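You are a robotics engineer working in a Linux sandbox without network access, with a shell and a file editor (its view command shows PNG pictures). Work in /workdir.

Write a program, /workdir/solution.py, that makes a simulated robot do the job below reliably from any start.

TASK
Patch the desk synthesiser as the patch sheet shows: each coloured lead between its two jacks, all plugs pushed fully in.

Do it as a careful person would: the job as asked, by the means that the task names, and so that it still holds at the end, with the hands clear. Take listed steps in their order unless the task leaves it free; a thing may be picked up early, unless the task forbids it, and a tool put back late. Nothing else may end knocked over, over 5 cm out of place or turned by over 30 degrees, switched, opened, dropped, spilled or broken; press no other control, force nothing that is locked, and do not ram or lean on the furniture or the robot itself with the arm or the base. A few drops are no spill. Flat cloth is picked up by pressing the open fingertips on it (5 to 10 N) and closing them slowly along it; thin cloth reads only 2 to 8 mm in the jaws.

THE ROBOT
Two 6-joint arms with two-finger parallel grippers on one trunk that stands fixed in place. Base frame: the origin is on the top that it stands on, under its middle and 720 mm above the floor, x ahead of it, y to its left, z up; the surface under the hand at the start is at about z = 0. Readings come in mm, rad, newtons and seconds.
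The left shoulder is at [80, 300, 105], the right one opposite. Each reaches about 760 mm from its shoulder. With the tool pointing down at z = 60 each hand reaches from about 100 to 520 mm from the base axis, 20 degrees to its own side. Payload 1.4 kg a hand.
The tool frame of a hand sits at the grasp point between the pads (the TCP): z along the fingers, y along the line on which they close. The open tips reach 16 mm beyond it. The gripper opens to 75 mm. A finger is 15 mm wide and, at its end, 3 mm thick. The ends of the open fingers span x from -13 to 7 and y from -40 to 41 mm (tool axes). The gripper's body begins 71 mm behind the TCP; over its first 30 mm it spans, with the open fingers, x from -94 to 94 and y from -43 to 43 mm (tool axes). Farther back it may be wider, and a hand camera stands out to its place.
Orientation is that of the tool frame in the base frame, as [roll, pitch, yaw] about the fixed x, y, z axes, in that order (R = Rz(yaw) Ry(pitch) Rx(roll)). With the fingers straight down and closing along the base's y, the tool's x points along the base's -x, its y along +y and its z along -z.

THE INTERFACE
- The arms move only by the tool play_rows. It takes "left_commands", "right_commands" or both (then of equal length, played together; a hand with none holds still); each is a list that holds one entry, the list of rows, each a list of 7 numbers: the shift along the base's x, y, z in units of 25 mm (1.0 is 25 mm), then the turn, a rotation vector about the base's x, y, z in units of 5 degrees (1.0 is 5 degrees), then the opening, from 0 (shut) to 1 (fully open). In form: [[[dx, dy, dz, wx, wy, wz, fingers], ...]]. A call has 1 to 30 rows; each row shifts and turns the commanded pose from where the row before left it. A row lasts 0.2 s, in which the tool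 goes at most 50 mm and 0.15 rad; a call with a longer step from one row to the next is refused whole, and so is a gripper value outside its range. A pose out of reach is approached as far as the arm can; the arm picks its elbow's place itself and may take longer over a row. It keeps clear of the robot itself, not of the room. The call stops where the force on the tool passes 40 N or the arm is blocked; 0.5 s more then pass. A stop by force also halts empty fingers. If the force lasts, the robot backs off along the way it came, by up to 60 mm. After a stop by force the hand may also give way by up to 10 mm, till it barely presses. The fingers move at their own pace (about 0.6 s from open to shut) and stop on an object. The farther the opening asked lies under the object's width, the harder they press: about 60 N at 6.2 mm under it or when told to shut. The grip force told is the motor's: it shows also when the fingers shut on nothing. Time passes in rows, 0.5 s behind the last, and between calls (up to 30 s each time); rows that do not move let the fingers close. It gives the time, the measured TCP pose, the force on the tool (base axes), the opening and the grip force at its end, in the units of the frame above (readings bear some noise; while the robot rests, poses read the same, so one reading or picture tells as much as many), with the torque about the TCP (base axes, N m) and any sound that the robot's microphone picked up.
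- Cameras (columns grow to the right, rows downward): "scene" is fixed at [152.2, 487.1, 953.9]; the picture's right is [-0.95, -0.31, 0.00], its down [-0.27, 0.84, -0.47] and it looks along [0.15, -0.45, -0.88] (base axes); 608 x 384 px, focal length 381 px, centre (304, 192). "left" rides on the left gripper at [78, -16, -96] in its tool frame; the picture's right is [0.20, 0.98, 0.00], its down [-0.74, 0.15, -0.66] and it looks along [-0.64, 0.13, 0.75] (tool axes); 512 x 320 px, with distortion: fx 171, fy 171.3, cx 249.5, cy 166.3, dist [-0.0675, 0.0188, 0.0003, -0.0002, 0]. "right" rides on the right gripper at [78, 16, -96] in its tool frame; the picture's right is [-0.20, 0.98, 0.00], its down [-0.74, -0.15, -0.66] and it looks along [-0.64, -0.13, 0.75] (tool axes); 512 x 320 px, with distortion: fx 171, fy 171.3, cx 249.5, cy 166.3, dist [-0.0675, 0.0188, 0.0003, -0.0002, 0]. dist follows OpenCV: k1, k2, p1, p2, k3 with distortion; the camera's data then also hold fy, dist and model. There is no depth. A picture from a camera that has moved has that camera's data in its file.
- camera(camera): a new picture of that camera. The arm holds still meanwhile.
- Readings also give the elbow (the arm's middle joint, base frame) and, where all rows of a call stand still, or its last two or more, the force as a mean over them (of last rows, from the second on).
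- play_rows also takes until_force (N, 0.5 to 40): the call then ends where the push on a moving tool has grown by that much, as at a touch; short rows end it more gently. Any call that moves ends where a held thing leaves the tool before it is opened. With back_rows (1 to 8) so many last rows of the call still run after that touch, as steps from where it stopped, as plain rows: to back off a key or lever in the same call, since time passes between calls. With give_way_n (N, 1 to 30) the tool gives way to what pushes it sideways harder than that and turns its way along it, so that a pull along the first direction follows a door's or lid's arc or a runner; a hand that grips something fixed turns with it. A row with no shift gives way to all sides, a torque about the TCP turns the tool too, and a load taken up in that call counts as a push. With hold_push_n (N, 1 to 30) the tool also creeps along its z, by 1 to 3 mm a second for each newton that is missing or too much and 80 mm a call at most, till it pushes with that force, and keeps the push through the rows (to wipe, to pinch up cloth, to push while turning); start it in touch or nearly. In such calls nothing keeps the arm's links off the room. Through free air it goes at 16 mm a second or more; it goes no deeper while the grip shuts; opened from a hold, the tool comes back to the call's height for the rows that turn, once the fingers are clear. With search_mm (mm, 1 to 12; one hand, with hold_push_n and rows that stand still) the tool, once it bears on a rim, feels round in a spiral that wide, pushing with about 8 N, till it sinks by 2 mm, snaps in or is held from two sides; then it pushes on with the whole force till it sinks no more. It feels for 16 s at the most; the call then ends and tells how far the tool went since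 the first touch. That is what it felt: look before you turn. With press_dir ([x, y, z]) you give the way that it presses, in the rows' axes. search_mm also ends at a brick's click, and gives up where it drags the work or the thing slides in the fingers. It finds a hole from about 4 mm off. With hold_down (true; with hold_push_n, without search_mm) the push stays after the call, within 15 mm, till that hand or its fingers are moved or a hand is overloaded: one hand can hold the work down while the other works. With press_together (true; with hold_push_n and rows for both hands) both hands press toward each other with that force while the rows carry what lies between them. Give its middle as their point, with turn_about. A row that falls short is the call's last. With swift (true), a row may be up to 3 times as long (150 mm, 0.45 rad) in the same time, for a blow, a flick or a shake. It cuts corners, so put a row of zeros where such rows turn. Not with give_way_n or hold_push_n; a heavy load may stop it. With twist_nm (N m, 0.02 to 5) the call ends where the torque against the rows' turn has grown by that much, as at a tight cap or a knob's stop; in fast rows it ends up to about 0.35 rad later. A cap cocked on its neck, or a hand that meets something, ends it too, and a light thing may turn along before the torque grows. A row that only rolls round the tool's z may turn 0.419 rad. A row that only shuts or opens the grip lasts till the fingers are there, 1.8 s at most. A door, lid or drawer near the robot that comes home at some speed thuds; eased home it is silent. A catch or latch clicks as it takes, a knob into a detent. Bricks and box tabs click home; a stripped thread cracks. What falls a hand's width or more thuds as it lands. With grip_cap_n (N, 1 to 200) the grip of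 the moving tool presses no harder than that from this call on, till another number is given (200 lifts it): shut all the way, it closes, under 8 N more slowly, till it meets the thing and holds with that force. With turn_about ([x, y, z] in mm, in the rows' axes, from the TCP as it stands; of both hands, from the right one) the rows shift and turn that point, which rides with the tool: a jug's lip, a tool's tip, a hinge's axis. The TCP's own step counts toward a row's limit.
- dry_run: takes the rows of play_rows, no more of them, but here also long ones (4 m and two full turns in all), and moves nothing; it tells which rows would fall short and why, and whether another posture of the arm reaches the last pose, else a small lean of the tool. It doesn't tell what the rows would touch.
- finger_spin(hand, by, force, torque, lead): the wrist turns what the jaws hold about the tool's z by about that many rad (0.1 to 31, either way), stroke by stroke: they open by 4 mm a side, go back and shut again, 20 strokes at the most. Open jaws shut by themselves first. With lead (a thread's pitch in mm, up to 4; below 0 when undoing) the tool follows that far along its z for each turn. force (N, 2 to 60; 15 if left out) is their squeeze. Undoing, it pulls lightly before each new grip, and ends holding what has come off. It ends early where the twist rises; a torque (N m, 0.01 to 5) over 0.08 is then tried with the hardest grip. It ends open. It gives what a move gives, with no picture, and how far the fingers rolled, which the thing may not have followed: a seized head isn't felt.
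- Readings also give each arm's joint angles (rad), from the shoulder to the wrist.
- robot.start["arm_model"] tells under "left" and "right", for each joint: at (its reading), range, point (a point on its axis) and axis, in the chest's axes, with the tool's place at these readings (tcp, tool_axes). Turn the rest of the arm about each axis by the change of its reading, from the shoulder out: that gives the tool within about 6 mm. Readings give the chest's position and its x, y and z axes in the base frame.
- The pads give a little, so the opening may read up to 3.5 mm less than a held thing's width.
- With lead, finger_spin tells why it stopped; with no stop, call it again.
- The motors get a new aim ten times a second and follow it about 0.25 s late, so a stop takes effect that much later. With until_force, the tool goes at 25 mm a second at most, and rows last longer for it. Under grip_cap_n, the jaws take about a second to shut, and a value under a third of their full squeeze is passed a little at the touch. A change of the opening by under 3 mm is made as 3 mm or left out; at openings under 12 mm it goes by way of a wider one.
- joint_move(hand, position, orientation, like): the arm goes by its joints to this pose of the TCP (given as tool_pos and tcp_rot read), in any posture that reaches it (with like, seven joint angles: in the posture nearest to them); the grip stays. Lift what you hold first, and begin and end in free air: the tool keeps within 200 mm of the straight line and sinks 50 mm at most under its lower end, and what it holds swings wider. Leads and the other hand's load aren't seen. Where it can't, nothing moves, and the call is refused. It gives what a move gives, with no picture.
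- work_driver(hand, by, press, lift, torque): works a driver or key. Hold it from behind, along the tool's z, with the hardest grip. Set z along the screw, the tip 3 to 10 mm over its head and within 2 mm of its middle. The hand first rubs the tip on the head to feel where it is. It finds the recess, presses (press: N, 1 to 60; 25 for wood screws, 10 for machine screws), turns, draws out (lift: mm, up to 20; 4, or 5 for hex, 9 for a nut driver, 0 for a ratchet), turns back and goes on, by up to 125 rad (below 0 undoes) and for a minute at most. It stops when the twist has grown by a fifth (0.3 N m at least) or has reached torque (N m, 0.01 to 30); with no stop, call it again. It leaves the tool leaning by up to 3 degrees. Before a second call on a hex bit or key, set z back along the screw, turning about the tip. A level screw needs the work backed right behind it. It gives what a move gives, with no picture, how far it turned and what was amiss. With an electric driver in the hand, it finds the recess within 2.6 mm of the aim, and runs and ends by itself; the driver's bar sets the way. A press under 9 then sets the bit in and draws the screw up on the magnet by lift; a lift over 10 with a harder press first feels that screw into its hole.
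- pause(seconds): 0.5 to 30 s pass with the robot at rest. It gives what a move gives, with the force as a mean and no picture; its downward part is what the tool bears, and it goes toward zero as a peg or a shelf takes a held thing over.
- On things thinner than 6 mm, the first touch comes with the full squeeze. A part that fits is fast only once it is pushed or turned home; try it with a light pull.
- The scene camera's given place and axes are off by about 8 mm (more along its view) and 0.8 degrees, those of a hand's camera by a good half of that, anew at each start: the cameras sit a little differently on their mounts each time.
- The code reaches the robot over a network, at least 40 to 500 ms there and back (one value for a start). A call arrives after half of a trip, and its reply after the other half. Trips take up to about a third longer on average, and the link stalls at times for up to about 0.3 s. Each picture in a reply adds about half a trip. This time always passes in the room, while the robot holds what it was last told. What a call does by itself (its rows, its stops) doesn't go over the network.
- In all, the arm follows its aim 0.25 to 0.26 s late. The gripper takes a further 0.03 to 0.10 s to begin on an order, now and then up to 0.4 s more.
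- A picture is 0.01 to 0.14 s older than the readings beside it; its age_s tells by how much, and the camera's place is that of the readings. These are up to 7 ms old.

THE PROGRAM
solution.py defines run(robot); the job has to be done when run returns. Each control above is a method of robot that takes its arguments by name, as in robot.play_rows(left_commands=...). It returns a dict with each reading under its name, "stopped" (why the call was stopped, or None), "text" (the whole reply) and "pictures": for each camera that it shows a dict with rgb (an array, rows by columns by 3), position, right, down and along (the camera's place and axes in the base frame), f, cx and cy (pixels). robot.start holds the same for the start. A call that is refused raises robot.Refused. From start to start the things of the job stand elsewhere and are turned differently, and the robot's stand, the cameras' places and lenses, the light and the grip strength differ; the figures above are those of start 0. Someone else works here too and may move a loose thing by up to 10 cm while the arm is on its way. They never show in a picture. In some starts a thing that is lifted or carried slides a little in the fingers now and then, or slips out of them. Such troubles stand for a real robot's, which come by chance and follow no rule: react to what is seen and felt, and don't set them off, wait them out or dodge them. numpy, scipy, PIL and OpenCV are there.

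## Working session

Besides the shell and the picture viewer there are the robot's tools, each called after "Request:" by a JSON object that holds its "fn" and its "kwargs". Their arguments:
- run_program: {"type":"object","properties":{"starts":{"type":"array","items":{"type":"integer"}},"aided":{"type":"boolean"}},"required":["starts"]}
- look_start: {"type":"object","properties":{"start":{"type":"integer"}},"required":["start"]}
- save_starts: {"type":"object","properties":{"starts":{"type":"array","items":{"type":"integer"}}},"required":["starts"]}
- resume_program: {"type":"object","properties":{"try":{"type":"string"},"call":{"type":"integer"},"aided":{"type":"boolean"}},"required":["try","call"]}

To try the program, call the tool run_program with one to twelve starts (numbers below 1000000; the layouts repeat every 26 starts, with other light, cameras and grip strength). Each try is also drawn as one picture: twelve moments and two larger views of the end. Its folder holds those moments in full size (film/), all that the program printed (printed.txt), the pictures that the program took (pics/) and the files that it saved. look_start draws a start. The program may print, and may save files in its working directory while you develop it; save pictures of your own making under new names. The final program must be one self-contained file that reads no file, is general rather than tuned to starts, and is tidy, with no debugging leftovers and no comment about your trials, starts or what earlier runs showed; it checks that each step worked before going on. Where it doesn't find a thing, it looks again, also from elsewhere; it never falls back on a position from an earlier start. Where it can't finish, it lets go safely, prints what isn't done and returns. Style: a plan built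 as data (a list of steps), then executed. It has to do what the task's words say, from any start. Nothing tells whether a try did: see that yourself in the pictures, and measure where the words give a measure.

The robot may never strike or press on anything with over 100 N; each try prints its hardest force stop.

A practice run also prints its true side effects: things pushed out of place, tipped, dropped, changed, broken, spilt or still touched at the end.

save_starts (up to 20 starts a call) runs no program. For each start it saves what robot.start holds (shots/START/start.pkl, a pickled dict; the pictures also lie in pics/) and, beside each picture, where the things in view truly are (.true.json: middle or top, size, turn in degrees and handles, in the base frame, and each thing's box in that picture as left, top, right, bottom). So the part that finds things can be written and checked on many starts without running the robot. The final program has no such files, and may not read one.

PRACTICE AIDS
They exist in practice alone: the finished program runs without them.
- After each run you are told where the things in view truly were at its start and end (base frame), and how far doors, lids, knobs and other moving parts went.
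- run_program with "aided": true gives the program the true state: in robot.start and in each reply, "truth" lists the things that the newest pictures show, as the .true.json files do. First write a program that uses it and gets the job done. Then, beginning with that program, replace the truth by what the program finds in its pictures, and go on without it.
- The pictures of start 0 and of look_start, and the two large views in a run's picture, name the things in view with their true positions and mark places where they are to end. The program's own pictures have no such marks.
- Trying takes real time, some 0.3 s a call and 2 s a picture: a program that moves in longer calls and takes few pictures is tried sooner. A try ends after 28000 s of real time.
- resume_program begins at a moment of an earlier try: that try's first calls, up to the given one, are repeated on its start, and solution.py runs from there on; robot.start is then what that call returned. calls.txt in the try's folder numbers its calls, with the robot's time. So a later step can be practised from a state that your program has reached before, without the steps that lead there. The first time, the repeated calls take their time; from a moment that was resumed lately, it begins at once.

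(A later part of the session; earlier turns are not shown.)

```bash
cd /workdir && cat src/70_bench.py src/75_insertion.py src/90_run.py
```

```text
# ---------------------------------------------------------------- getting to know the bench

@lru_cache(None)
def hand_points(opening):
    """Points on and between the fingers, on the gripper's body and on the camera (tool frame)."""
    fingers = [(x, side * (opening / 2 + 3 + 9 * part), 16 - 76 * part) for part in np.linspace(0, 1, 7)
               for x in np.linspace(-4 - 46 * part, 7 + 20 * part, 3) for side in (1, 0, -1)]
    body = [(x, y, z) for x in (-70, -20, 30) for y in (-43, 0, 43) for z in (-64, -105)]
    camera = [(x, y, -100) for x in (60, 92) for y in (-26, 0, 26)]
    return np.array(fingers + body + camera)


def box_distance(points, low, high):
    beyond = np.maximum(np.array(low) - points, points - np.array(high))
    return np.linalg.norm(np.maximum(beyond, 0), axis=-1) + np.minimum(beyond.max(-1), 0)


def way_aside(arm):
    return [hand_pose(x, arm.outward * y, z, arm.outward * heading, 35)
            for x, y, z, heading in ((320, 330, 200, 0), (280, 470, 260, 40), (170, 550, 300, 70))]


class Bench:
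    """The two arms, where the synthesiser and the sheet stand, and what the sheet asks for."""

    def __init__(self, robot):
        self.arms = [Arm(robot, side) for side in ("left", "right")]
        self.panel = pose(None, (335, 0, 0))
        self.sheet = None
        self.patch = {}
        self.seated = {}    # jack: the colour thought to be in it
        self.high_views = []
        self.busy = None

    def case_distance(self, points):
        return box_distance(carry(inverse(self.panel), points), (-2, -CASE_HALF_WIDTH, -50),
                            (CASE_DEPTH, CASE_HALF_WIDTH, CASE_HEIGHT))

    def sideways(self, place):
        """How far (mm) a place is to either side of the panel's middle."""
        return abs(carry(inverse(self.panel), place[:3, 3])[1])

    def room_at(self, points):
        """How far (mm) the points stay from the synthesiser and the sheet."""
        sheet = usual_sheet(self.panel) if self.sheet is None else self.sheet
        return min(self.case_distance(points).min(),
                   box_distance(carry(inverse(sheet), points), (-5, -215, -220), (150, 215, 115)).min())

    def clearance(self, tool, opening):
        """How far (mm) the hand stays from the synthesiser, the plugs in it and the sheet."""
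        points = carry(tool, hand_points(opening))
        local = carry(inverse(self.panel), points)
        return min([self.room_at(points)]
                   + [box_distance(local - jack_point(jack), (-35, -5, -50), (0, 5, 6)).min() for jack in self.seated])

    def rise(self, arm, height):
        """Lifts the hand. It turns and draws toward the middle of its reach only as far as the joints need."""
        tool = arm.tool
        if tool[2, 3] < height - 10:
            heading = heading_of(tool[:3, 1]) - 90
            turned = [at_height(tool, height)] + [hand_pose(*tool[:2, 3], height, heading * part, 28) for part in (1, 0.5, 0)]
            inward = unit((340 - tool[0, 3], arm.outward * 300 - tool[1, 3], 0))
            choices = [moved(choice, pull * inward) for pull in (0, 20, 50, 120) for choice in turned]
            arm.travel(next((choice for choice in choices if arm.reaches(choice)), choices[-1]))

    def park(self, arm):
        """Swings an arm aside, so far that the other hand has room beside its foot."""
        if apart(arm.tool, way_aside(arm)[-1]) > 40:
            self.rise(arm, 130)
            arm.travel(*way_aside(arm))

    def use(self, arm):
        """Gets the other arm out of the way, and this one out of its parking place."""
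        self.park(next(other for other in self.arms if other is not arm))
        if apart(arm.tool, way_aside(arm)[-1]) < 40:
            arm.travel(*way_aside(arm)[-2::-1])
        self.busy = arm

    def measure_fingers(self, arm):
        """Looks at the fingertips against the wall, which tells how the camera sits on the hand."""
        self.use(arm)
        for opening, y, z, heading in ((75, 260, 290, -5), (45, 190, 290, -10), (75, 300, 330, 0), (60, 200, 340, 10)):
            arm.fingers = opening
            arm.travel(hand_pose(390, arm.outward * y, z, arm.outward * heading, 76))
            sighting = arm.look()
            note('tips',opening=arm.opening)
            self.high_views.append((arm, sighting))
            for side in (1, -1):
                pixel = find_fingertip(sighting.view, arm.told_mount, side, arm.opening)
                if pixel is not None:
                    arm.tips.append((sighting.view, fingertip(side, arm.opening), pixel))
            if len(arm.tips) >= 4:
                return
        raise Trouble(f"the {arm.side} fingertips don't show")

    def find_panel(self, arm):
        """Searches for the panel from well above and before it. Gives the sighting and the fit."""
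        for x, y, heading in ((240, 110, 0), (220, 20, 0), (270, 170, -15), (190, 110, 0)):
            arm.travel(hand_pose(x, arm.outward * y, 140, arm.outward * heading, 45))
            sighting = arm.look()
            fit = search_print(PANEL, sighting.view, sighting.camera, self.panel, 120, 20, 9)
            if fit:
                return sighting, fit
        raise Trouble("the synthesiser's panel wasn't found")

    def measure_arm(self, arm):
        """Looks at the panel from several sides and learns from that how the arm's readings are off."""
        self.use(arm)
        arm.fingers, arm.fits, out = 30, [], arm.outward
        sighting, fit = self.find_panel(arm)
        views = [(-60, out * 150, 90, 0, 28), (-70, out * 220, 110, -out * 30, 28), (-70, out * 60, 110, out * 22, 22),
                 (-60, -out * 30, 80, 0, 35), (-100, out * 100, 110, 0, 40), (-50, out * 90, 120, -out * 15, 30)]
        while True:
            if fit:
                arm.fits.append((sighting.joints, fit))
                note('cal',fit=tuple(fit))
                self.panel, misfit = calibrate(self.arms, self.panel)
                dbg(arm.side,'cal',fit.support,misfit,twist_of(self.panel)*[1,1,1,57.3,57.3,57.3])
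                if misfit > 7:
                    raise Trouble("the views of the panel disagree")
            goals = [self.panel @ hand_pose(*view) for view in views]
            usable = [index for index, goal in enumerate(goals) if arm.reaches(goal)]
            if len(arm.fits) == 5 or not usable:
                break
            arm.travel(goals[usable[0]])
            del views[usable[0]]
            sighting = arm.look()
            fit = search_print(PANEL, sighting.view, sighting.camera, self.panel, 16, 4, 3)
        if len(arm.fits) < 3:
            raise Trouble(f"the {arm.side} camera saw the panel too seldom")

    def read_sheet(self):
        """Reads the diagram from the views taken so far, then from more places until they agree."""
        readings = []
        places = [(arm, hand_pose(x, arm.outward * y, z, -arm.outward * heading, 70))
                  for x, y, z, heading in ((20, 150, 290, 12), (0, 30, 300, 0), (60, 240, 300, 30), (-50, 100, 250, 5))
                  for arm in self.arms]
        views = list(self.high_views)
        while views or places:
            if views:
                arm, sighting = views.pop(0)
            else:
                arm, place = places.pop(0)
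                if not arm.reaches(self.panel @ place):
                    continue
                self.use(arm)
                self.rise(arm, 150)
                arm.travel(self.panel @ place)
                sighting = arm.look()
            camera = arm.true_pose(sighting.joints) @ arm.mount
            if self.sheet is None:
                fit = search_print(SHEET, sighting.view, camera, usual_sheet(self.panel), 130, 12, 0)
            else:
                fit = search_print(SHEET, sighting.view, camera, self.sheet, 12, 0, 0)
            self.sheet = camera @ inverse(fit.camera) if fit else None
            if fit:
                readings.append(read_diagram(sighting.view, fit.camera))
                dbg('sheet',fit.support,''.join((x or '?')[0] for x in readings[-1]))
                self.patch = agreed_patch(readings)
                if self.patch:
                    return
        raise Trouble("the patch sheet couldn't be read")

    def sight_panel(self, arm):
        """A picture and the panel's pose as this hand sees it from here. Follows a synthesiser that was moved."""
        sighting = arm.look()
        for reach, turn, least_support in ((5, 0, 0.28), (25, 8, 0.28), (120, 20, 0.3), (5, 0, 0.15)):
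            fit = search_print(PANEL, sighting.view, sighting.camera, self.panel, reach, turn, 0, least_support)
            if fit:
                seen = sighting.camera @ inverse(fit.camera)
                note('panel',fit=tuple(fit),camera=sighting.camera)
                if fit.support<0.33 or reach>5: dbg('panel weak',fit.support,reach)
                if apart(seen, self.panel) > 10 or np.linalg.norm(turn_between(seen, self.panel)) > 0.05:
                    dbg('panel moved',twist_of(inverse(self.panel)@seen),fit.support)
                    self.panel = on_desk(seen)
                return sighting, seen
        raise Trouble("the panel doesn't show")
# ---------------------------------------------------------------- a held plug at its jack

PIN_LENGTH, STAND_OFF = 14.0, 12.0
LIGHT_PUSH, LAST_PUSH = 9.0, 13.0
FLEX = 0.3  # mm per N by which the hand gives way unread


def jack_place(jack, depth, roll=0, aside=(0, 0)):
    """The place, in the panel frame, of a plug whose tip is so deep in a jack."""
    return nudge([*(jack_point(jack) + (depth - PLUG_TIP, *aside)), math.radians(roll), 0, 0])


def likeliest_hole(misses):
    """Where to aim next (mm to the left and up), given where the tip was aimed and came to rest in each miss."""
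    steps = np.arange(-7, 7.1, 0.5)
    spots = np.stack(np.meshgrid(steps, steps, indexing="ij"), -1)
    odds = (1 + np.sum((spots / (1.4, 2.2)) ** 2, -1)) ** -2
    for miss in misses:
        for spot, doubt in zip(miss, (0.4, 0.08)):
            odds *= doubt + (1 - doubt) * ramp(np.linalg.norm(spots - spot, axis=-1), 1.2, 2.4)
    return spots[np.unravel_index(blur(odds, 2.4).argmax(), odds.shape)]


class Insertion:
    """Aims and pushes a held plug. Depths are those of the pin's tip, counted from the panel's face."""

    def __init__(self, arm, held, jack, roll, panel):
        self.arm, self.held, self.jack, self.roll, self.panel = arm, held, jack, roll, panel
        self.aside = np.zeros(2)
        self.force, self.free_slack = 0, np.eye(4)
        self.misses = []

    def tip(self, panel=None):
        to_panel = inverse(self.panel if panel is None else panel)
        return carry(to_panel @ self.arm.tool @ self.held, (PLUG_TIP, 0, 0)) - jack_point(self.jack)

    def goal(self, depth):
        return self.panel @ jack_place(self.jack, depth, self.roll, self.aside) @ inverse(self.held)

    def clear_of(self, tool):
        """The hand's pose with the open fingers drawn off the plug."""
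        return moved(tool, (self.panel @ jack_place(self.jack, 0, self.roll))[:3, :3] @ (-6, 0, 25))

    def press(self, *stages, downward=0.0):
        """Goes through stages of depth (mm) and push (N), a share of it downward. Tells whether a snap was heard."""
        mouth, way = carry(self.panel, jack_point(self.jack)), self.panel[:3, :3] @ (1, 0, -downward)
        self.force = stages[-1][1]
        heard = self.arm.lead_through([self.arm.pressing(self.goal(depth), force * way, mouth) for depth, force in stages], 10)
        dbg('press',np.array(max(stages,key=lambda s:abs(s[1]))),self.tip(),self.arm.force,heard)
        return "snap" in heard

    def steer(self, aside):
        """Steers the pin to the panel in short steps. Tells whether it got there without being stopped early."""
        self.aside, self.force = aside, 0
        for depth in (-9, -6, -3, 0.5, 1.5, 1.5):
            tip = self.tip()
            if depth < 1 or tip[0] < -0.5 or math.dist(tip[1:], aside) > 1.2:
                self.arm.shift(self.goal(depth))
                dbg('aimed',depth,aside,self.tip())
                if depth == -6:
                    self.free_slack = self.arm.note_slack()
                if depth > 1 and self.tip()[0] < -1.2:
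                    return False
        return True

    def poke(self):
        """Pushes the pin on from the panel's face. Tells whether it snapped home."""
        self.arm.note_slack()
        return self.press((4, 2), (9, 11), *[(15, 16)] * 3, (12, LIGHT_PUSH))

    def push(self, force):
        depth = self.tip()[0]
        return self.press(*[(depth + 2, force)] * 3, (depth, LIGHT_PUSH), downward=0.2)

    def push_home(self, *forces, snapped=False):
        """Pushes harder and harder until the plug snaps or the synthesiser gives way; after a snap, on to the stop."""
        for force in forces:
            if not snapped and self.tip()[0] < PIN_LENGTH + FLEX * LIGHT_PUSH + 6:
                snapped = self.push(force)
        if snapped:
            self.push(LAST_PUSH)
        return snapped

    def pull_out(self):
        """Pulls harder and harder until the plug is out. Tells whether it came."""
        for force in (8, 12, 16):
            depth = self.tip()[0]
            self.press(*[(depth - 4, -force)] * 2, (depth - 4, -4))
            if self.tip()[0] < 3:
                self.press((-STAND_OFF, 0))
                return True
        return False

    def ease(self, *depths):
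        """Takes the force off without moving the plug, then draws back to the given depths."""
        self.press((self.tip()[0] - FLEX * self.force, 0), *((depth, 0) for depth in depths))

    def back_off(self, panel):
        """After a miss. The tip on the panel tells where along the line of sight the plug sits in the fingers."""
        sight = self.held[:3, 3] - self.arm.mount[:3, 3]
        inward = (inverse(panel) @ self.arm.tool)[0, :3]
        tip = self.tip(panel)
        self.held = moved(self.held, -(tip[0] + 0.5) * sight / (inward @ sight))
        self.misses.append(np.array([self.aside, tip[1:]]) + (self.tip(panel) - tip)[1:])
        self.arm.slack = self.free_slack
        self.ease(-11)
# ---------------------------------------------------------------- the plan

Step = namedtuple("Step", "name action arguments")


def preparing_plan(job):
    plan = [Step(f"park the {arm.side} arm", job.park, (arm,)) for arm in job.arms]
    for arm in job.arms:
        plan += [Step(f"measure the {arm.side} fingers", job.measure_fingers, (arm,)),
                 Step(f"measure the {arm.side} arm", job.measure_arm, (arm,))]
    return plan + [Step("read the sheet", job.read_sheet, ()), Step("look over the desk", job.survey, ())]


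def patching_plan(job):
    """A step for each plug that isn't home yet."""
    return [Step(f"{colour} lead into {JACK_NAMES[jack]}", job.connect, (colour, jack))
            for colour, jack in job.connections()]


def attempt(job, step, tries=3):
    """Carries out a step, letting go and beginning anew after a trouble. Tells whether it worked."""
    for count in range(tries):
        try:
            dbg('STEP',step.name)
            if job.troubled:
                job.let_go()
            step.action(*step.arguments)
            return True
        except Trouble as trouble:
            print(f"{step.name}: {trouble}")
            job.troubled = True
    return False


def run(robot):
    job = Job(robot)
    undone = next(([step] for step in preparing_plan(job) if not attempt(job, step)), [])
    if not undone:
        for _ in range(3):
            for step in patching_plan(job) + [Step("check all plugs", job.check_all, ())]:
                if not job.late:
                    attempt(job, step)
            undone = patching_plan(job)
            if not undone:
                break
    for arm in job.arms:
        attempt(job, Step(f"clear the {arm.side} hand", job.park, (arm,)))
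    print("Not done: " + "; ".join(step.name for step in undone) if undone else "The synthesiser is patched.")
```

```bash
cd /workdir && sed -n 280,402p src/80_job.py
```

```text
        height = self.close_on(near, grasp) + 1  # the closing pads lift the plug a little
        self.forget(near)
        if not arm.holds_plug:
            raise Trouble(f"the fingers closed to {arm.opening} mm, not on the {plug.colour} plug")
        sight = near.place[:3, 3] - picture.eye
        return between_fingers(inverse(arm.tool) @ moved(near.place, sight * height / sight[2]))

    def choose_stretch(self, arm, plug, stretches):
        """The stretch of a plug's cord that an arm grips best, with the grasp."""
        options = []
        for stretch in stretches:
            own = 8 * stretch.clutter + apart(stretch.place, plug.place) / 70 + len(self.grasps_tried(stretch))
            options += [Choice(own + lean / 30 + abs(roll) / 20 + abs(askew) / 35, stretch,
                               Grasp(arm, flipped, lean, roll, askew, CORD_OPENING + abs(askew) / 4))
                        for flipped, lean, roll, askew in product((False, True), GRIP_AHEAD, (0, 20, -20), (0, 25, -25, 50, -50))]
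        return cheapest(options, self.crowding, Choice(9))

    def plan_drag(self, plugs, targets, picture, limit):
        """Where to grip a plug's cord and which way to drag it, so that the plug ends where it is easy to take."""
        tether = self.tether(plugs[0].colour)

        def outcome(drag, allowed):
            tool, end = moved(grasp_pose(drag.stretch, drag.grasp), drag.shift), trailing(drag)
            if (apart(end, drag.plug.place) < 20 or self.clearance(tool, GRIP_OPENING) < 10
                    or self.sideways(tool) > max(self.sideways(drag.stretch.place) + 50, WORK_HALF_WIDTH)
                    or tether is not None and math.dist(tool[:3, 3], tether) + apart(tool, end) > CORD_REACH
                    or not drag.grasp.arm.reaches(tool, moved(tool, (0, 0, HOVER)))):
                return math.inf
            swept, clutter = picture.in_the_way(drag.plug.place, end)
            cost = (8 * swept + max(60 - self.case_distance(end[:3, 3]), 0) / 20
                    + max(200 - drag.grasp.arm.foot_distance(end[:3, 3]), 0) / 30)
            for place in (end, trailing(drag, 0), trailing(drag, 1.4)):
                limit = min(3 * (allowed - cost) + 0.1, 12)
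                cost += self.choose([Plug(drag.plug.colour, place, 1, 2 * clutter)], targets, limit).cost / 3
            return cost

        options = []
        for plug, arm in product(plugs, self.arms):
            cost, stretch, grasp, _ = self.choose_stretch(arm, plug, picture.cord_of(plug))
            options += [Drag(cost + 0.5 + length / 100 + abs(turn) / 120, plug, stretch, grasp,
                             -length * about_z(turn) @ stretch.place[:3, 0])
                        for length, turn in product((55, 85, 120), range(-120, 121, 30)) if stretch]
        return cheapest(options, outcome, Drag(limit))

    def drag(self, plug, jack, limit):
        """Drags an awkward plug into the open by its cord, if that costs less than the limit. Tells whether it did."""
        self.tried.append((plug.place, None))
        for arm, goal in self.viewpoints_near(plug.place @ pose(None, (-80, 0, 0)))[:4]:
            self.visit(arm, goal)
            picture, found = self.spot_plugs(arm, [plug.colour])
            plugs = [other for other in found if other.score > SURE_SCORE and apart(other.place, plug.place) < 30]
            drag = self.plan_drag(plugs or [plug], self.targets(jack), picture, limit)
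            if drag.plug:
                break
        else:
            return False
        _, plug, stretch, grasp, shift = drag
        arm = grasp.arm
        dbg('drag',plug.colour,plug.place[:2,3],heading_of(plug.place[:3,0]),'at',stretch.place[:2,3],heading_of(stretch.place[:3,0]),arm.side,grasp[1:],shift,'to',trailing(drag)[:2,3],heading_of(trailing(drag)[:3,0]),drag.cost)
        self.hover(stretch, grasp)
        stretch = PlugPicture(arm.look()).stretch_behind(plug.colour, stretch.place @ pose(None, (CORD_STEP, 0, 0)), 7)
        dbg('stretch',stretch.place[:2,3],heading_of(stretch.place[:3,0]),*stretch[2:])
        if stretch.score < 0.5 or self.grasp_gap(stretch, grasp) < 0:
            raise Trouble(f"the {plug.colour} cord doesn't lie as thought")
        self.close_on(stretch, grasp)
        dbg('cord held',arm.opening)
        self.forget(plug)
        self.drags[plug.colour] += 1
        self.loose.insert(0, Plug(plug.colour, trailing(drag)))
        start = moved(arm.tool, (0, 0, 12))
        arm.travel(start, moved(start, shift), step=12)
        arm.grip(GRIP_OPENING)
        arm.travel(moved(start, shift + (0, 0, HOVER - 12)), step=15)
        return True

    def tether(self, colour):
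        """Where the cord leaves the colour's other plug, if that is in a jack. Else None."""
        return next((carry(self.panel, jack_point(jack) - (50, 0, 0))
                     for jack, other in self.seated.items() if other == colour), None)

    def carry_by(self, arm, colour, route, step):
        """Carries a plug by way of those poses that the arm reaches, and to the last one in any case."""
        arm.travel(*[goal for goal in route[:-1] if arm.reaches(goal)], route[-1], step=step)
        if not arm.holds_plug:
            raise Trouble(f"the {colour} plug slipped out of the fingers")

    def lift(self, arm, plug):
        """Lifts a plug just taken. A cord that may lie on the case is hoisted until it hangs beside it."""
        colour, tether, start = plug.colour, self.tether(plug.colour), arm.tool
        slack = -plug.place[:3, 0] if tether is None else unit((tether - start[:3, 3]) * (1, 1, 0))
        lifted = moved(start, (0, 0, 45) + 8 * slack)
        if not arm.reaches(lifted) or self.clearance(lifted, arm.opening) < 10:
            lifted = moved(start, (0, 0, HOVER))
        self.carry_by(arm, colour, [lifted], 12)
        ends = [plug] + [other for other in self.loose if other.colour == colour]
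        cord = np.vstack([carry(end.place, np.outer(np.arange(60, 210, 20), (-1, 0, 0))) for end in ends])
        if tether is None and self.case_distance(cord).min() < -12:
            x, y, _ = carry(inverse(self.panel), start[:3, 3])
            y = math.copysign(max(abs(y), CASE_HALF_WIDTH + 80), y)
            dbg('hoist',x,y)
            self.carry_by(arm, colour, [at_height(lifted, CARRY_HEIGHT), self.panel @ hand_pose(min(x, 90), y, 290, 0, 60),
                                        self.panel @ hand_pose(-40, y, 220, 0, 45),
                                        self.panel @ hand_pose(-55, y - math.copysign(30, y), CARRY_HEIGHT, 0, LEAN)], 18)

    def carry_to(self, arm, colour, goal):
        """Carries a plug to above a pose, round the case's corner where that is in the way.

        From far back it goes round higher up, so that a cord which runs past the corner isn't drawn under it.
        """
        self.rise(arm, 65)
        start = arm.tool
        here, there = carry(inverse(self.panel), [start[:3, 3], goal[:3, 3]])
        side = CASE_HALF_WIDTH + 50
        route = [at_height(goal, CARRY_HEIGHT)]
        if here[0] > -50 and abs(there[1]) < side:
            lane = pose(goal[:3, :3], carry(self.panel, (-50, np.clip(here[1], -side, side), CARRY_HEIGHT)))
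            higher = 0 if self.tether(colour) is None else 100 * ramp(here[0], 60, 140)
            lanes = [moved(lane, (0, 0, up)) @ nudge([0, 0, 0, 0, -up / 350, 0]) for up in (higher, 100)]
            route = [moved(at_height(start, CARRY_HEIGHT), 0.25 * (lane - start)[:3, 3] * (1, 1, 0)),
                     next((each for each in lanes if arm.reaches(each)), lane)] + route
        self.carry_by(arm, colour, route, 22)

    def laying_spots(self, here, plug):
```

```bash
cd /workdir && cat src/40_plugs.py; cat mk.sh; cat ed.py; cat lib.py; ls runs | tail -30
```

```text
# ---------------------------------------------------------------- plugs in a picture
# Plug frame: origin in the middle of the plug, x toward the pin's tip.

HUES = {"red": (-30, 9), "orange": (9, 29), "yellow": (29, 80), "green": (88, 168), "blue": (180, 262)}
PLUG_RADIUS, PLUG_SHOULDER, PLUG_TIP = 6.0, 11.5, 25.5
CORD_RADIUS, CORD_STEP = 2.0, 10.0
GRIP_OPENING, CORD_OPENING = 28.0, 15.0  # of the fingers, when they come down about a plug or a cord
PLUG_PROFILE = ((-60, 2), (-25.5, 2), (-25, 2.5), (-13.5, 4), (-13, PLUG_RADIUS), (PLUG_SHOULDER, PLUG_RADIUS))
ALONG, ACROSS = np.meshgrid(np.arange(-42.0, 33), np.arange(-11.0, 12))
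BODY = (ALONG[0] > -11) & (ALONG[0] < 9)
DISC = cv2.getStructuringElement(cv2.MORPH_ELLIPSE, (7, 7))

# clutter tells how much lead is in the fingers' way when they come down so far (mm) aside of the plug.
Plug = namedtuple("Plug", "colour place score clutter aside", defaults=(0, 0, 0))


def hue_and_strength(rgb, white):
    """Hue (degrees), chroma and saturation, with the given colour taken as neutral."""
    balanced = (rgb * (white.mean() / white)).astype(np.float32)
    hue = (cv2.cvtColor(balanced, cv2.COLOR_RGB2HSV)[..., 0] + 60) % 360 - 60
    chroma = np.ptp(balanced, axis=-1)
    return hue, chroma, chroma / (balanced.max(-1) + 8)


def colour_maps(view):
    """For each lead's colour, how surely (0 to 1) each pixel has it. The desk near the camera counts as neutral."""
    rgb = blur(view.rgb.astype(np.float32), 0.6)
    near = rgb[:len(rgb) * 2 // 5].reshape(-1, 3) + 1
    plain = near[(np.ptp(near, axis=1) < 0.4 * near.max(1)) & (near.max(1) < 190)]
    white = np.median(plain[plain.sum(1) >= np.median(plain.sum(1))], 0) if len(plain) > 500 else np.ones(3)
    hue, chroma, strength = hue_and_strength(rgb, white)
    maps = {}
    for colour, (low, high) in HUES.items():
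        faint, full = (0.33, 0.62) if high < 90 else (0.14, 0.4)
        inside = ramp(np.minimum(hue - low, high - hue), -2.5, 2.5)
        share = chroma / (cv2.dilate(chroma * inside, DISC) + 1)
        maps[colour] = inside * np.minimum(ramp(strength, faint, full), ramp(share, 0.2, 0.62))
    return maps


@lru_cache(None)
def plug_outline(slant, pixel):
    """The plug's silhouette on the plane through its axis, and each cell's weight.

    slant is the cotangent of the angle between the axis and the line of sight, pixel a pixel's size (mm).
    """
    stations = np.arange(-60, PLUG_SHOULDER + 0.1, 0.5)
    radii = np.interp(stations, *np.transpose(PLUG_PROFILE))
    stretch = math.hypot(1, slant)
    along = (ALONG[..., None] - stations) / (radii * slant + 0.3)
    across = ACROSS[..., None] / (radii + 0.3)
    reach = np.hypot(along, across) + 1e-6
    slope = np.hypot(along * stretch / (radii * slant + 0.3), across / (radii + 0.3)) / reach + 1e-6
    gap = ((reach - 1) / slope).min(-1)
    weight = (gap < 3 + pixel) * np.clip((ALONG + 36 + 3 * slant) / 14, 0, 1)
    return 1 / (1 + np.exp(np.clip(gap / (0.35 * pixel), -30, 30))), weight


def likeness(model, seen, weight):
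    """The weighted correlation of two pictures."""
    weight = (weight / weight.sum()).ravel()
    model, seen = model.ravel() - weight @ model.ravel(), seen.ravel() - weight @ seen.ravel()
    return weight @ (model * seen) / math.sqrt(weight @ model ** 2 * (weight @ seen ** 2 + 0.01))


def plug_match(view, image, hidden, place, rear_only):
    """How well (up to 1) a colour's map shows a plug's outline at a place in the camera's frame.

    A side on which the lead's other plug touches it is left out, and so is the front of a plug between the fingers.
    The second figure also asks that the body is thicker than a cord and that the lead ends there.
    """
    centre, axis = place[:3, 3], place[:3, 0]
    sight = unit(centre)
    side = np.cross(axis, sight)
    sine = max(np.linalg.norm(side), 0.3)
    pixel = np.linalg.norm(centre) * sight[2] ** 1.3 / view.focal[0] if sight[2] > 0.2 else 3
    model, weight = plug_outline(round(20 * math.sqrt(1 - sine ** 2) / sine) / 20, max(round(4 * pixel), 2) / 4)
    points = centre + ALONG[..., None] * axis + ACROSS[..., None] * unit(side)
    seen, shown = view.sample(image, points)
    seen = seen * shown
    covered = view.sample(hidden, points)[0]
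    weight = weight * (1 - 0.7 * covered)
    if rear_only:
        return (likeness(model, seen, weight * (1 - ramp(ALONG, -10, -2))),) * 2
    match = likeness(model, seen, weight)
    for way in (1, -1):
        out = way * ACROSS[:, 0]
        twin = seen[out > 7][:, BODY].mean() - seen[out > 3][:, ALONG[0] < -28].mean(1).min()
        if twin > 0.5:
            match = max(match, likeness(model, seen, weight * (out < PLUG_RADIUS)[:, None]) - 0.24 + 0.2 * twin)
    body = (seen + covered * model)[2:-2, BODY].sum(0).mean()
    beyond = seen[3:-3, ALONG[0] > PLUG_SHOULDER].sum(0).min()
    return match, match - 0.3 * beyond / max(body, 5) - 0.04 * max(10 - body, 0)


def lying(x, y, heading):
    """The place of a plug that lies on the desk."""
    angle = math.radians(heading)
    return pose([[math.cos(angle), -math.sin(angle), 0], [math.sin(angle), math.cos(angle), 0], [0, 0, 1]],
                (x, y, PLUG_RADIUS))


def patch_of(along, across, up):
    """A level grid of points."""
    return np.stack(np.broadcast_arrays(np.asarray(along, float)[:, None], across, up), -1)


PLUG_ROOM = patch_of(range(-30, 30, 2), range(-22, 23, 2), -4)  # the part of the desk that a plug and the fingers need


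def climb(score, start, steps):
    """The values near the start that give the highest score."""
    start, steps = np.array(start, float), np.array(steps, float)
    best = minimize(lambda scaled: -score(start + scaled * steps), np.zeros(len(start)), method="Nelder-Mead",
                    options={"initial_simplex": np.vstack([np.zeros(len(start)), np.eye(len(start))]) - 0.25,
                             "xatol": 0.08, "fatol": 1e-3, "maxfev": 120})
    return start + best.x * steps


def overlap(plug, other):
    """Whether two findings can't both be plugs."""
    ahead, aside, _ = carry(inverse(other.place), plug.place[:3, 3])
    return abs(ahead) < 20 and abs(aside) < 8


class PlugPicture:
    """A picture, sorted by the leads' colours. Places are given in the base frame."""

    def __init__(self, sighting):
        self.view, self.eye, self.to_camera = sighting.view, sighting.camera[:3, 3], inverse(sighting.camera)
        self.maps = colour_maps(self.view)
        self.coloured = np.minimum(sum(self.maps.values()), 1)
        self.others = {colour: np.maximum(self.coloured - image, 0) for colour, image in self.maps.items()}

    def sample(self, image, points, unseen=0.0):
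        values, shown = self.view.sample(image, carry(self.to_camera, points))
        return np.where(shown, values, unseen)

    def leads(self, points):
        """How much each point of a grid is covered by leads. Unseen points count as a little covered."""
        return self.sample(self.coloured, points, 0.05)

    def match(self, colour, place, rear_only=False):
        return plug_match(self.view, self.maps[colour], self.others[colour], self.to_camera @ place, rear_only)

    def fit(self, colour, placing, start, steps, doubt=np.inf, rear_only=False):
        """The values for which the place placing(values) suits the picture, and their score."""
        def score(values):
            return self.match(colour, placing(values), rear_only)[0] - 0.003 * np.sum(((values - start) / doubt) ** 2)

        values = climb(score, start, steps)
        return values, self.match(colour, placing(values), rear_only)[1]

    def finger_room(self, place, radius, opening, asides):
        """The clutter either side of a lying plug or cord, and the shift aside (mm) at which it is least.

        A plug in the fingers' way counts much more than a cord.
        """
        across = np.arange(-34, 35)
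        cover = self.leads(carry(place, patch_of(range(-26, 17), across, radius - PLUG_RADIUS))).astype(np.float32)
        thick = cv2.morphologyEx(cover, cv2.MORPH_OPEN, cv2.getStructuringElement(cv2.MORPH_ELLIPSE, (9, 9)))
        options = []
        for aside in asides:
            pads = [(side * across, opening / 2 + side * aside) for side in (1, -1)]
            ways = [(out >= min(radius + 5, pad - 1)) & (out <= pad + 5) for out, pad in pads]
            options.append((float(np.mean([cover[9:-9, way].mean() for way in ways]) + 0.012 * abs(aside)
                                  + 2.5 * max(0, *(thick[9:-9, way].mean() - 0.08 for way in ways))), aside))
        return min(options)

    def fit_lying(self, colour, guess):
        """The plug that lies near a guessed place."""
        values, score = self.fit(colour, lambda values: lying(*values),
                                 np.array([*guess[:2, 3], heading_of(guess[:3, 0])]), (3, 3, 8))
        place = lying(*values)
        beside, aside = self.finger_room(place, PLUG_RADIUS, GRIP_OPENING, (0, 3, -3, 6, -6))
        above = self.sample(self.others[colour], carry(place, patch_of(range(-16, 20), range(-5, 6), 5))).mean()
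        return Plug(colour, place, score, beside + 2 * float(above), aside)

    def fit_blob(self, colour, middle):
        """The plugs that a blob of colour may be: one pointing any way, or two side by side."""
        def ranked(places):
            scored = [(self.match(colour, place)[0], place) for place in places]
            return [place for score, place in sorted(scored, key=lambda each: -each[0]) if score > 0.45]

        places = ranked([lying(*middle, heading) @ pose(None, (ahead, aside, 0))
                         for heading, ahead, aside in product(range(-180, 180, 15), (-9, -3, 4), (-7, 0, 7))])
        plugs = []
        while places and len(plugs) < 3:
            plugs.append(self.fit_lying(colour, places[0]))
            places = [place for place in places if place[:3, 0] @ places[0][:3, 0] < 0.7]
        if plugs:
            best = max(plugs, key=lambda plug: plug.score).place
            twins = ranked([best @ pose(about_z(turn), (ahead, aside, 0))
                            for ahead, aside, turn in product((-10, -3, 3, 10), (-13, 13), (-10, 0, 10))])
            plugs += [self.fit_lying(colour, place) for place in twins[:1]]
        return plugs

    def stretch_behind(self, colour, place, aside):
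        """The stretch of cord one step behind a place and up to so far (mm) aside, told like a plug lying there."""
        options = list(product(range(-aside, aside + 1), range(-24, 25, 4)))
        places = [place @ pose(about_z(turn), (0, shift, 0)) @ pose(None, (-CORD_STEP, 0, 0)) for shift, turn in options]
        lines = patch_of(range(-14, 11, 2), (0, 7, -7), CORD_RADIUS + 1 - PLUG_RADIUS).reshape(-1, 3)
        own = self.sample(self.maps[colour], [carry(each, lines) for each in places])
        cover = own.reshape(len(places), -1, 3).mean(1) @ (1, -0.5, -0.5)
        best = np.argmax(cover - np.abs(options) @ (0.01, 0.004))
        beside, aside = self.finger_room(places[best], CORD_RADIUS + 1, CORD_OPENING, (0, 2, -2))
        between = self.sample(self.others[colour], carry(places[best], patch_of(range(-17, 8), range(-8, 9), -3))).mean()
        return Plug(colour, places[best], float(cover[best]), beside + 2.5 * float(between), aside)

    def cord_of(self, plug, count=24):
        """The stretches of a lying plug's cord, from the plug on, as far as the picture shows them."""
        stretches = [self.stretch_behind(plug.colour, plug.place @ pose(None, (-2 * CORD_STEP, 0, 0)), 5)]
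        while len(stretches) < count and max(stretch.score for stretch in stretches[-4:]) > 0.3:
            stretches.append(self.stretch_behind(plug.colour, stretches[-1].place, 1))
        return [stretch for stretch in stretches[1:] if stretch.score > 0.5]

    def lacks_cord(self, plug):
        """Whether the picture shows the desk behind a seeming plug, but no thin cord there."""
        shown = self.sample(self.coloured, carry(plug.place, [[(-55, 0, 0)]]), -1).min() >= 0
        return shown and max((stretch.score for stretch in self.cord_of(plug, 6)), default=0) < 0.65

    def in_the_way(self, start, end):
        """How much of other leads a dragged plug meets: at the worst on its way, and around its end."""
        def others(points):
            return self.leads(points) * (np.abs(carry(inverse(start), points)[..., 1]) > PLUG_RADIUS + 3)

        way = np.linspace(*(carry(place, np.outer(range(-20, 12, 2), (1, 0, 0))) for place in (start, end)), 40)
        return others(way).mean(1).max(), others(carry(end, PLUG_ROOM)).mean()

    def find(self, colours, middle, reach):
        """The plugs of the given colours that lie on the desk within reach (mm) of a place, best first."""
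        cell = 2.0
        steps = np.arange(-reach - 20, reach + 20, cell)
        desk = patch_of(middle[0] + steps, middle[1] + steps, PLUG_RADIUS)
        near = np.linalg.norm(desk - self.eye, axis=-1) < min(430, 3.2 * self.eye[2])
        near &= np.linalg.norm(desk[..., :2] - middle[:2], axis=-1) < reach
        plugs = []
        for colour in colours:
            top = self.sample(self.maps[colour], desk)
            bulk = ndimage.maximum_filter(ndimage.distance_transform_edt(top > 0.4), 31) * cell
            thick = (blur(top, 4.5 / cell) - 1.1 * blur(top, 14 / cell)) * near * (bulk < 19)
            peaks = np.argwhere((thick == ndimage.maximum_filter(thick, 7)) & (thick > 0.2))
            for peak in sorted(peaks, key=lambda peak: -thick[tuple(peak)])[:12]:
                plugs += self.fit_blob(colour, desk[tuple(peak)][:2])
        plugs = [plug._replace(score=plug.score - 0.13 * self.lacks_cord(plug)) for plug in plugs if plug.score > 0.65]
        kept = []
        for plug in sorted(plugs, key=lambda plug: -plug.score):
            if plug.score > 0.65 and not any(overlap(plug, other) for other in kept):
                kept.append(plug)
        return kept
#!/bin/bash
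# dev build: mk.sh [experiment]
cd /workdir; python3 - "$@" <<'P'
import glob,sys
parts=[open(f).read().strip('\n') for f in sorted(glob.glob('src/*.py'))+sys.argv[1:]+['exp/devlog.py']]
open('solution.py','w').write('\n\n\n'.join(parts)+'\n')
P
python3 -m py_compile solution.py
def sub(path,old,new,count=1):
    s=open(path).read(); assert old in s,(path,old[:60]); open(path,'w').write(s.replace(old,new,count))
def between(path,start,end,new):
    s=open(path).read(); i=s.index(start); j=s.index(end,i) if end else len(s); open(path,'w').write(s[:i]+new+s[j:])
B,I,J,P,A,R='src/70_bench.py','src/75_insertion.py','src/80_job.py','src/40_plugs.py','src/60_arm.py','src/90_run.py'
import glob, time
for f in sorted(glob.glob('/workdir/src/*.py')): exec(compile(open(f).read(),f,'exec'))
from mont import *
021_start44
021_start46
021_start48
021_start49
021_start50
021_start51
022_start31
022_start34
022_start36
022_start49
022_start50
022_start51
022_start52
022_start53
022_start55
022_start56
022_start58
022_start61
023_start59
023_start63
023_start64
023_start65
023_start66
023_start67
023_start68
023_start69
023_start70
023_start71
023_start73
023_start85
```

```bash
cd /workdir && diff src_021/60_arm.py src/60_arm.py; cat exp/layouts.py; cat exp/oor.py; grep -n -i "STEP\|take\|stuck" runs/021_start33/dbg.txt | head -60
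```

```text
72a73,77
>     def foot_distance(self, point):
>         """How far (mm) a point is from the upright axis of this arm's foot or its twin's, whichever is nearer."""
>         x, y, _ = self.chain.points[0]
>         return math.hypot(point[0] - x, abs(point[1]) - abs(y))
> 
74,75c79
<         """Whether the poses leave room in the joints, and between the hand and the arm's own foot or the trunk."""
<         shoulder = self.chain.points[0]
---
>         """Whether the poses leave room in the joints, and between the hand and the arms' feet or the trunk."""
78c82
<             at_foot = any(point[2] < shoulder[2] + above and math.dist(point[:2], shoulder[:2]) < gap
---
>             at_foot = any(point[2] < self.chain.points[0][2] + above and self.foot_distance(point) < gap
103a108
>                 self.take(self.robot.pause(seconds=1.0))
154a160
>         return self.slack
import sys; sys.path.insert(0,'/workdir')
from lib import *
import json,glob
def things(s):
    T={}
    for f in glob.glob(f'/workdir/shots/{s}/pics/*.true.json'):
        for t in json.load(open(f))['things']: T[(t['name'],tuple(t.get('centre',t.get('top',[0]))))]=t
    return list(T.values())
if __name__=='__main__':
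  ims=[]
  col={'red':(255,0,0),'yellow':(200,200,0),'blue':(0,0,255),'green':(0,160,0),'orange':(255,128,0)}
  names=set()
  for s in range(26):
    im=np.full((230,380,3),255,np.uint8)
    P=lambda x,y:(int(190-y*.3),int(225-x*.3))
    for t in things(s):
        names.add(t['name'])
        c=t['centre'];n=t['name']
        if 'plug' in n:
            a=np.radians(t['yaw']+90);d=np.array([np.cos(a),np.sin(a)])*25
            cv2.line(im,P(*(c[:2]-d)),P(*(c[:2]+d*.5)),col[n.split()[0]],3)
        elif 'lead' in n: cv2.polylines(im,[np.array([P(*p[:2]) for p in t['corners']])],True,col[n.split()[0]],1)
        elif 'size' in t:
            a=np.radians(t['yaw']);u=np.array([np.cos(a),np.sin(a)])*t['size'][0]/2;v=np.array([-np.sin(a),np.cos(a)])*t['size'][1]/2
            cv2.polylines(im,[np.array([P(*(c[:2]+i*u+j*v)) for i,j in((1,1),(1,-1),(-1,-1),(-1,1))])],True,(0,0,0),1)
        if s in(1,2) and 'sheet' in n: print(t)
    cv2.circle(im,P(80,300),10,(0,0,0));cv2.circle(im,P(80,-300),10,(0,0,0));cv2.putText(im,str(s),(5,220),0,.6,(0,0,0))
    ims.append(im)
  save('tmp/a.png',mont(ims,4)); print(names)
import sys; sys.path.insert(0,'/workdir')
from lib import *
L=log(sys.argv[1])
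for i in map(int,sys.argv[2:]):
    n,k,r=L[i]
    print(i,n,[ (kk,np.round(np.array(v)[0].sum(0),2),len(v[0])) for kk,v in k.items() if 'comm' in kk])
    print('   ',r['text'][:900].replace('\n',' | '))
1:[0] STEP park the left arm
2:[2] STEP park the right arm
3:[4] STEP measure the left fingers
4:[9] STEP measure the left arm
10:[19] STEP measure the right fingers
11:[26] STEP measure the right arm
17:[36] STEP read the sheet
21:[36] STEP look over the desk
25:[45] STEP yellow lead into ENVELOPE GATE
26:[45] take yellow [ 429.68 -149.67] 22.39 right (False, 28, 0, 0, 28.0) -0.08 8
40:[69] STEP yellow lead into SEQUENCER GATE
43:[73] take yellow [ 356.54 -175.78] -25.26 right (False, 28, 12, 0, 28.0) 1.07 1
56:[94] STEP red lead into SEQUENCER PITCH
57:[94] take red [322.25 443.16] -1.19 left (False, 28, 0, 0, 28.0) 2.56 4
80:[143] stuck [ 9.43 -0.27 -0.3 ]
89:[162] STEP red lead into OSCILLATOR PITCH
99:[184] take red [239.09 446.36] 37.12 left (False, 28, 0, 0, 28.0) -0.39 2
112:[206] STEP blue lead into OSCILLATOR RAMP
113:[206] take blue [421.36 422.87] 18.99 left (False, 28, 0, 0, 28.0) 0.18 3
127:[228] STEP blue lead into FILTER IN
129:[230] take blue [385.09 352.21] 16.07 left (False, 28, -24, 0, 28.0) 2.65 5
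141:[251] stuck [-3.74  0.36 -4.35]
152:[263] STEP green lead into AMPLIFIER IN
153:[263] take green [ 450.1  -252.04] 24.64 right (False, 28, 0, 0, 28.0) -0.25 10
166:[287] STEP green lead into FILTER OUT
168:[289] take green [ 355.29 -251.32] -29.64 right (False, 28, 0, 0, 28.0) -0.24 7
181:[310] STEP orange lead into AMPLIFIER LEVEL
182:[310] take orange [ 490.99 -343.11] 16.24 right (False, 28, 0, 0, 28.0) 0.19 11
195:[332] STEP orange lead into ENVELOPE OUT
197:[334] take orange [ 343.88 -298.72] -34.61 right (False, 28, 0, 0, 28.0) -0.26 9
210:[356] STEP check all plugs
221:[370] STEP clear the left hand
222:[370] STEP clear the right hand
```

```bash
cd /workdir && cat mont.py exp/devlog.py; cat src/50_chain.py; grep -n "hand_pose\|def hand_axes" -A6 src/10_geometry.py | head -50; cat exp/brief.py
```

```text
import sys,pickle,cv2,numpy as np
def mont(ims,cols):
    h=max(i.shape[0] for i in ims);w=max(i.shape[1] for i in ims)
    rows=(len(ims)+cols-1)//cols
    o=np.zeros((rows*h,cols*w,3),np.uint8)
    for k,i in enumerate(ims):
        if i.ndim==2: i=np.dstack([i]*3)
        o[k//cols*h:k//cols*h+i.shape[0],k%cols*w:k%cols*w+i.shape[1]]=i
    return o
def save(p,im): cv2.imwrite(p,im[...,::-1] if im.ndim==3 else im)
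def start(s): return pickle.load(open(f'/workdir/shots/{s}/start.pkl','rb'))
def log(run): 
    import glob
    return pickle.load(open(glob.glob(f'/workdir/runs/{run}/log.pkl')[0] if '_start' in run else glob.glob(f'/workdir/runs/{run}*/log.pkl')[0],'rb'))
def pics(L): return [(i,k['camera'],r['pictures'][k['camera']]) for i,(n,k,r) in enumerate(L) if n=='camera']
def up(p,f=1,crop=None):
    im=p['rgb'][::-1,::-1]
    if crop: im=im[crop[1]:crop[3],crop[0]:crop[2]]
    return cv2.resize(im,None,fx=f,fy=f,interpolation=cv2.INTER_CUBIC)
import pickle as _pickle, time as _time, traceback as _tb
class _Log:
    def __init__(s,robot):
        s._r=robot; s.start=robot.start; s.Refused=robot.Refused; s.log=[('start',{},robot.start)]
    def __getattr__(s,name):
        def f(**k):
            r=getattr(s._r,name)(**k); s.log.append((name,k,r)); return r
        return f
_LOG=None
_OUT=[]
def dbg(*a): _OUT.append(' '.join(str(y) for y in ['[%d]'%(len(_LOG.log)-1)]+[np.round(x,2) if isinstance(x,(np.ndarray,float,np.floating)) else x for x in a]))
_print=print
def print(*a):
    dbg('PRINT',*a); _print(*a)
def note(kind,**k): _LOG.log[-1][2].setdefault('notes',[]).append((kind,k))
_run=run
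def run(robot):
    global _LOG
    np.set_printoptions(linewidth=200,suppress=True)
    _LOG=_Log(robot); t=_time.time()
    try: _run(_LOG)
    except Exception: _tb.print_exc(file=__import__('sys').stdout)
    finally:
        open('dbg.txt','w').write('\n'.join(_OUT)+'\n'); _pickle.dump(_LOG.log,open('log.pkl','wb')); print('calls',len(_LOG.log),'real %.0f s'%(_time.time()-t),'cpu %.0f'%_time.process_time())
# ---------------------------------------------------------------- an arm's joints

JOINT_STIFFNESS = np.array([80e3, 80e3, 80e3, 10e3, 10e3, 10e3])  # N mm per rad


class Chain:
    """The kinematics of one arm."""

    def __init__(self, model, chest):
        self.used = [index for index, (low, high) in enumerate(model["range"]) if high > low]
        self.rest = np.array(model["at"])[self.used]
        self.limits = np.array(model["range"])[self.used].T
        self.points = carry(chest, np.array(model["point"])[self.used])
        self.axes = unit(np.array(model["axis"])[self.used]) @ chest[:3, :3].T
        self.tool = chest @ pose(Rotation.from_matrix(np.array(model["tool_axes"]).T).as_matrix(), model["tcp"])

    def place(self, joints):
        """The tool's pose, and a point and the direction of each joint's axis."""
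        link, points, axes = np.eye(4), [], []
        for point, axis, angle in zip(self.points, self.axes, joints - self.rest):
            points.append(carry(link, point))
            axes.append(link[:3, :3] @ axis)
            turn = cv2.Rodrigues(axis * angle)[0]
            link = link @ pose(turn, point - turn @ point)
        return link @ self.tool, np.array(points), np.array(axes)

    def forward(self, joints):
        return self.place(joints)[0]

    def torques(self, joints, force, at):
        """The joint torques that go with a force through a point (base frame)."""
        _, points, axes = self.place(joints)
        return np.sum(axes * np.cross(at - points, force), 1)

    def weight(self, joints):
        """Roughly the torque (N m) that the links' weight puts on each joint."""
        tool, points, axes = self.place(joints)
        centres = np.array([points[0], (points[1] + points[2]) / 2, (points[2] + points[3]) / 2,
                            points[4], points[5], carry(tool, (0, 0, -90))])
        masses = np.triu(np.tile([0, 1.4, 1.0, 0.45, 0.4, 0.7], (6, 1)))
        levers = masses @ centres - masses.sum(1)[:, None] * points
        return np.sum(axes * np.cross(levers, (0, 0, -9.81e-3)), 1)

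    def solve(self, goal, joints):
        """The joint angles near the given ones that reach the goal, or None."""
        joints = np.array(joints)
        for _ in range(30):
            tool, points, axes = self.place(joints)
            error = np.r_[goal[:3, 3] - tool[:3, 3], 200 * turn_between(tool, goal)]
            if np.abs(error).max() < 0.02:
                return joints
            jacobian = np.vstack([np.cross(axes, tool[:3, 3] - points).T, 200 * axes.T])
            step = np.linalg.solve(jacobian.T @ jacobian + 4 * np.eye(6), jacobian.T @ error)
            joints += step / max(1, np.abs(step).max() / 0.4)
        return None

    def room(self, joints):
        """How far (rad) a posture is from the joints' limits and from a stretched elbow."""
        if joints is None:
            return -1.0
        return min((joints - self.limits[0]).min(), (self.limits[1] - joints).min(), (joints[2] - 0.45) / 2)
54:def hand_axes(heading, lean, roll=0):
55-    """Tool axes: fingers down, their tips leaning toward the heading, rolled about it (degrees)."""
56-    turn = Rotation.from_euler("ZXY", [heading, roll, -lean], degrees=True)
57-    return turn.as_matrix() @ np.diag([-1.0, 1.0, -1.0])
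58-
59-
60:def hand_pose(x, y, z, heading, lean, roll=0):
61-    return pose(hand_axes(heading, lean, roll), (x, y, z))
62-
63-
64-def moved(matrix, shift):
65-    return pose(None, shift) @ matrix
66-
import sys,re,glob
# per run: only steps that were not plain
for d in sorted(sum([glob.glob(f'/workdir/runs/{a}*') for a in sys.argv[1:]],[])):
    print('==',d.split('/')[-1])
    steps=[]
    for l in open(d+'/dbg.txt'):
        m=re.match(r'\[(\d+)\] (\w+) ?(.*)',l)
        if not m: continue
        i,w,rest=int(m[1]),m[2],m[3]
        if w=='STEP': steps.append([i,rest,[]]); continue
        n=[float(x) for x in re.findall(r'-?\d+\.?\d*',rest)]
        e=steps[-1][2] if steps else []
        if w=='take': e.append('%d:take%s(%d,%d,%d)c%.1f>%s'%(i,'L' if 'left' in rest else 'R',*n[:3],n[-2] if 'None' not in rest else n[-1],rest.split()[-1]))
        if w=='drag': e.append('%d:DRAG%s(%d,%d,%d)>(%d,%d,%d)'%(i,'L' if 'left' in rest else 'R',*n[:3],*n[-4:-1]))
        if w=='lay': e.append('LAY')
        if w=='hoist': e.append('HOIST')
        if w=='stuck': e.append('miss' if n[0]<5 else 'half')
        if w=='gripped': e.append('GRIP')
        if w=='PRINT' and 'calls' not in rest: e.append('%d!%s!'%(i,rest.split(': ',1)[-1][:48].strip()))
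    order=''
    for (i,name,e),nx in zip(steps,steps[1:]+[[10**4]]):
        if 'lead into' in name: order+=name[0]
        if 'lead into' in name and (len([x for x in e if x not in('miss','half')])>1 or nx[0]-i>40) or any('!' in x and 'patched' not in x for x in e): print('  ',i,name[:1]+name[name.find('into')+4:][:20],' '.join(e)[:420])
    print('   order',order)
```

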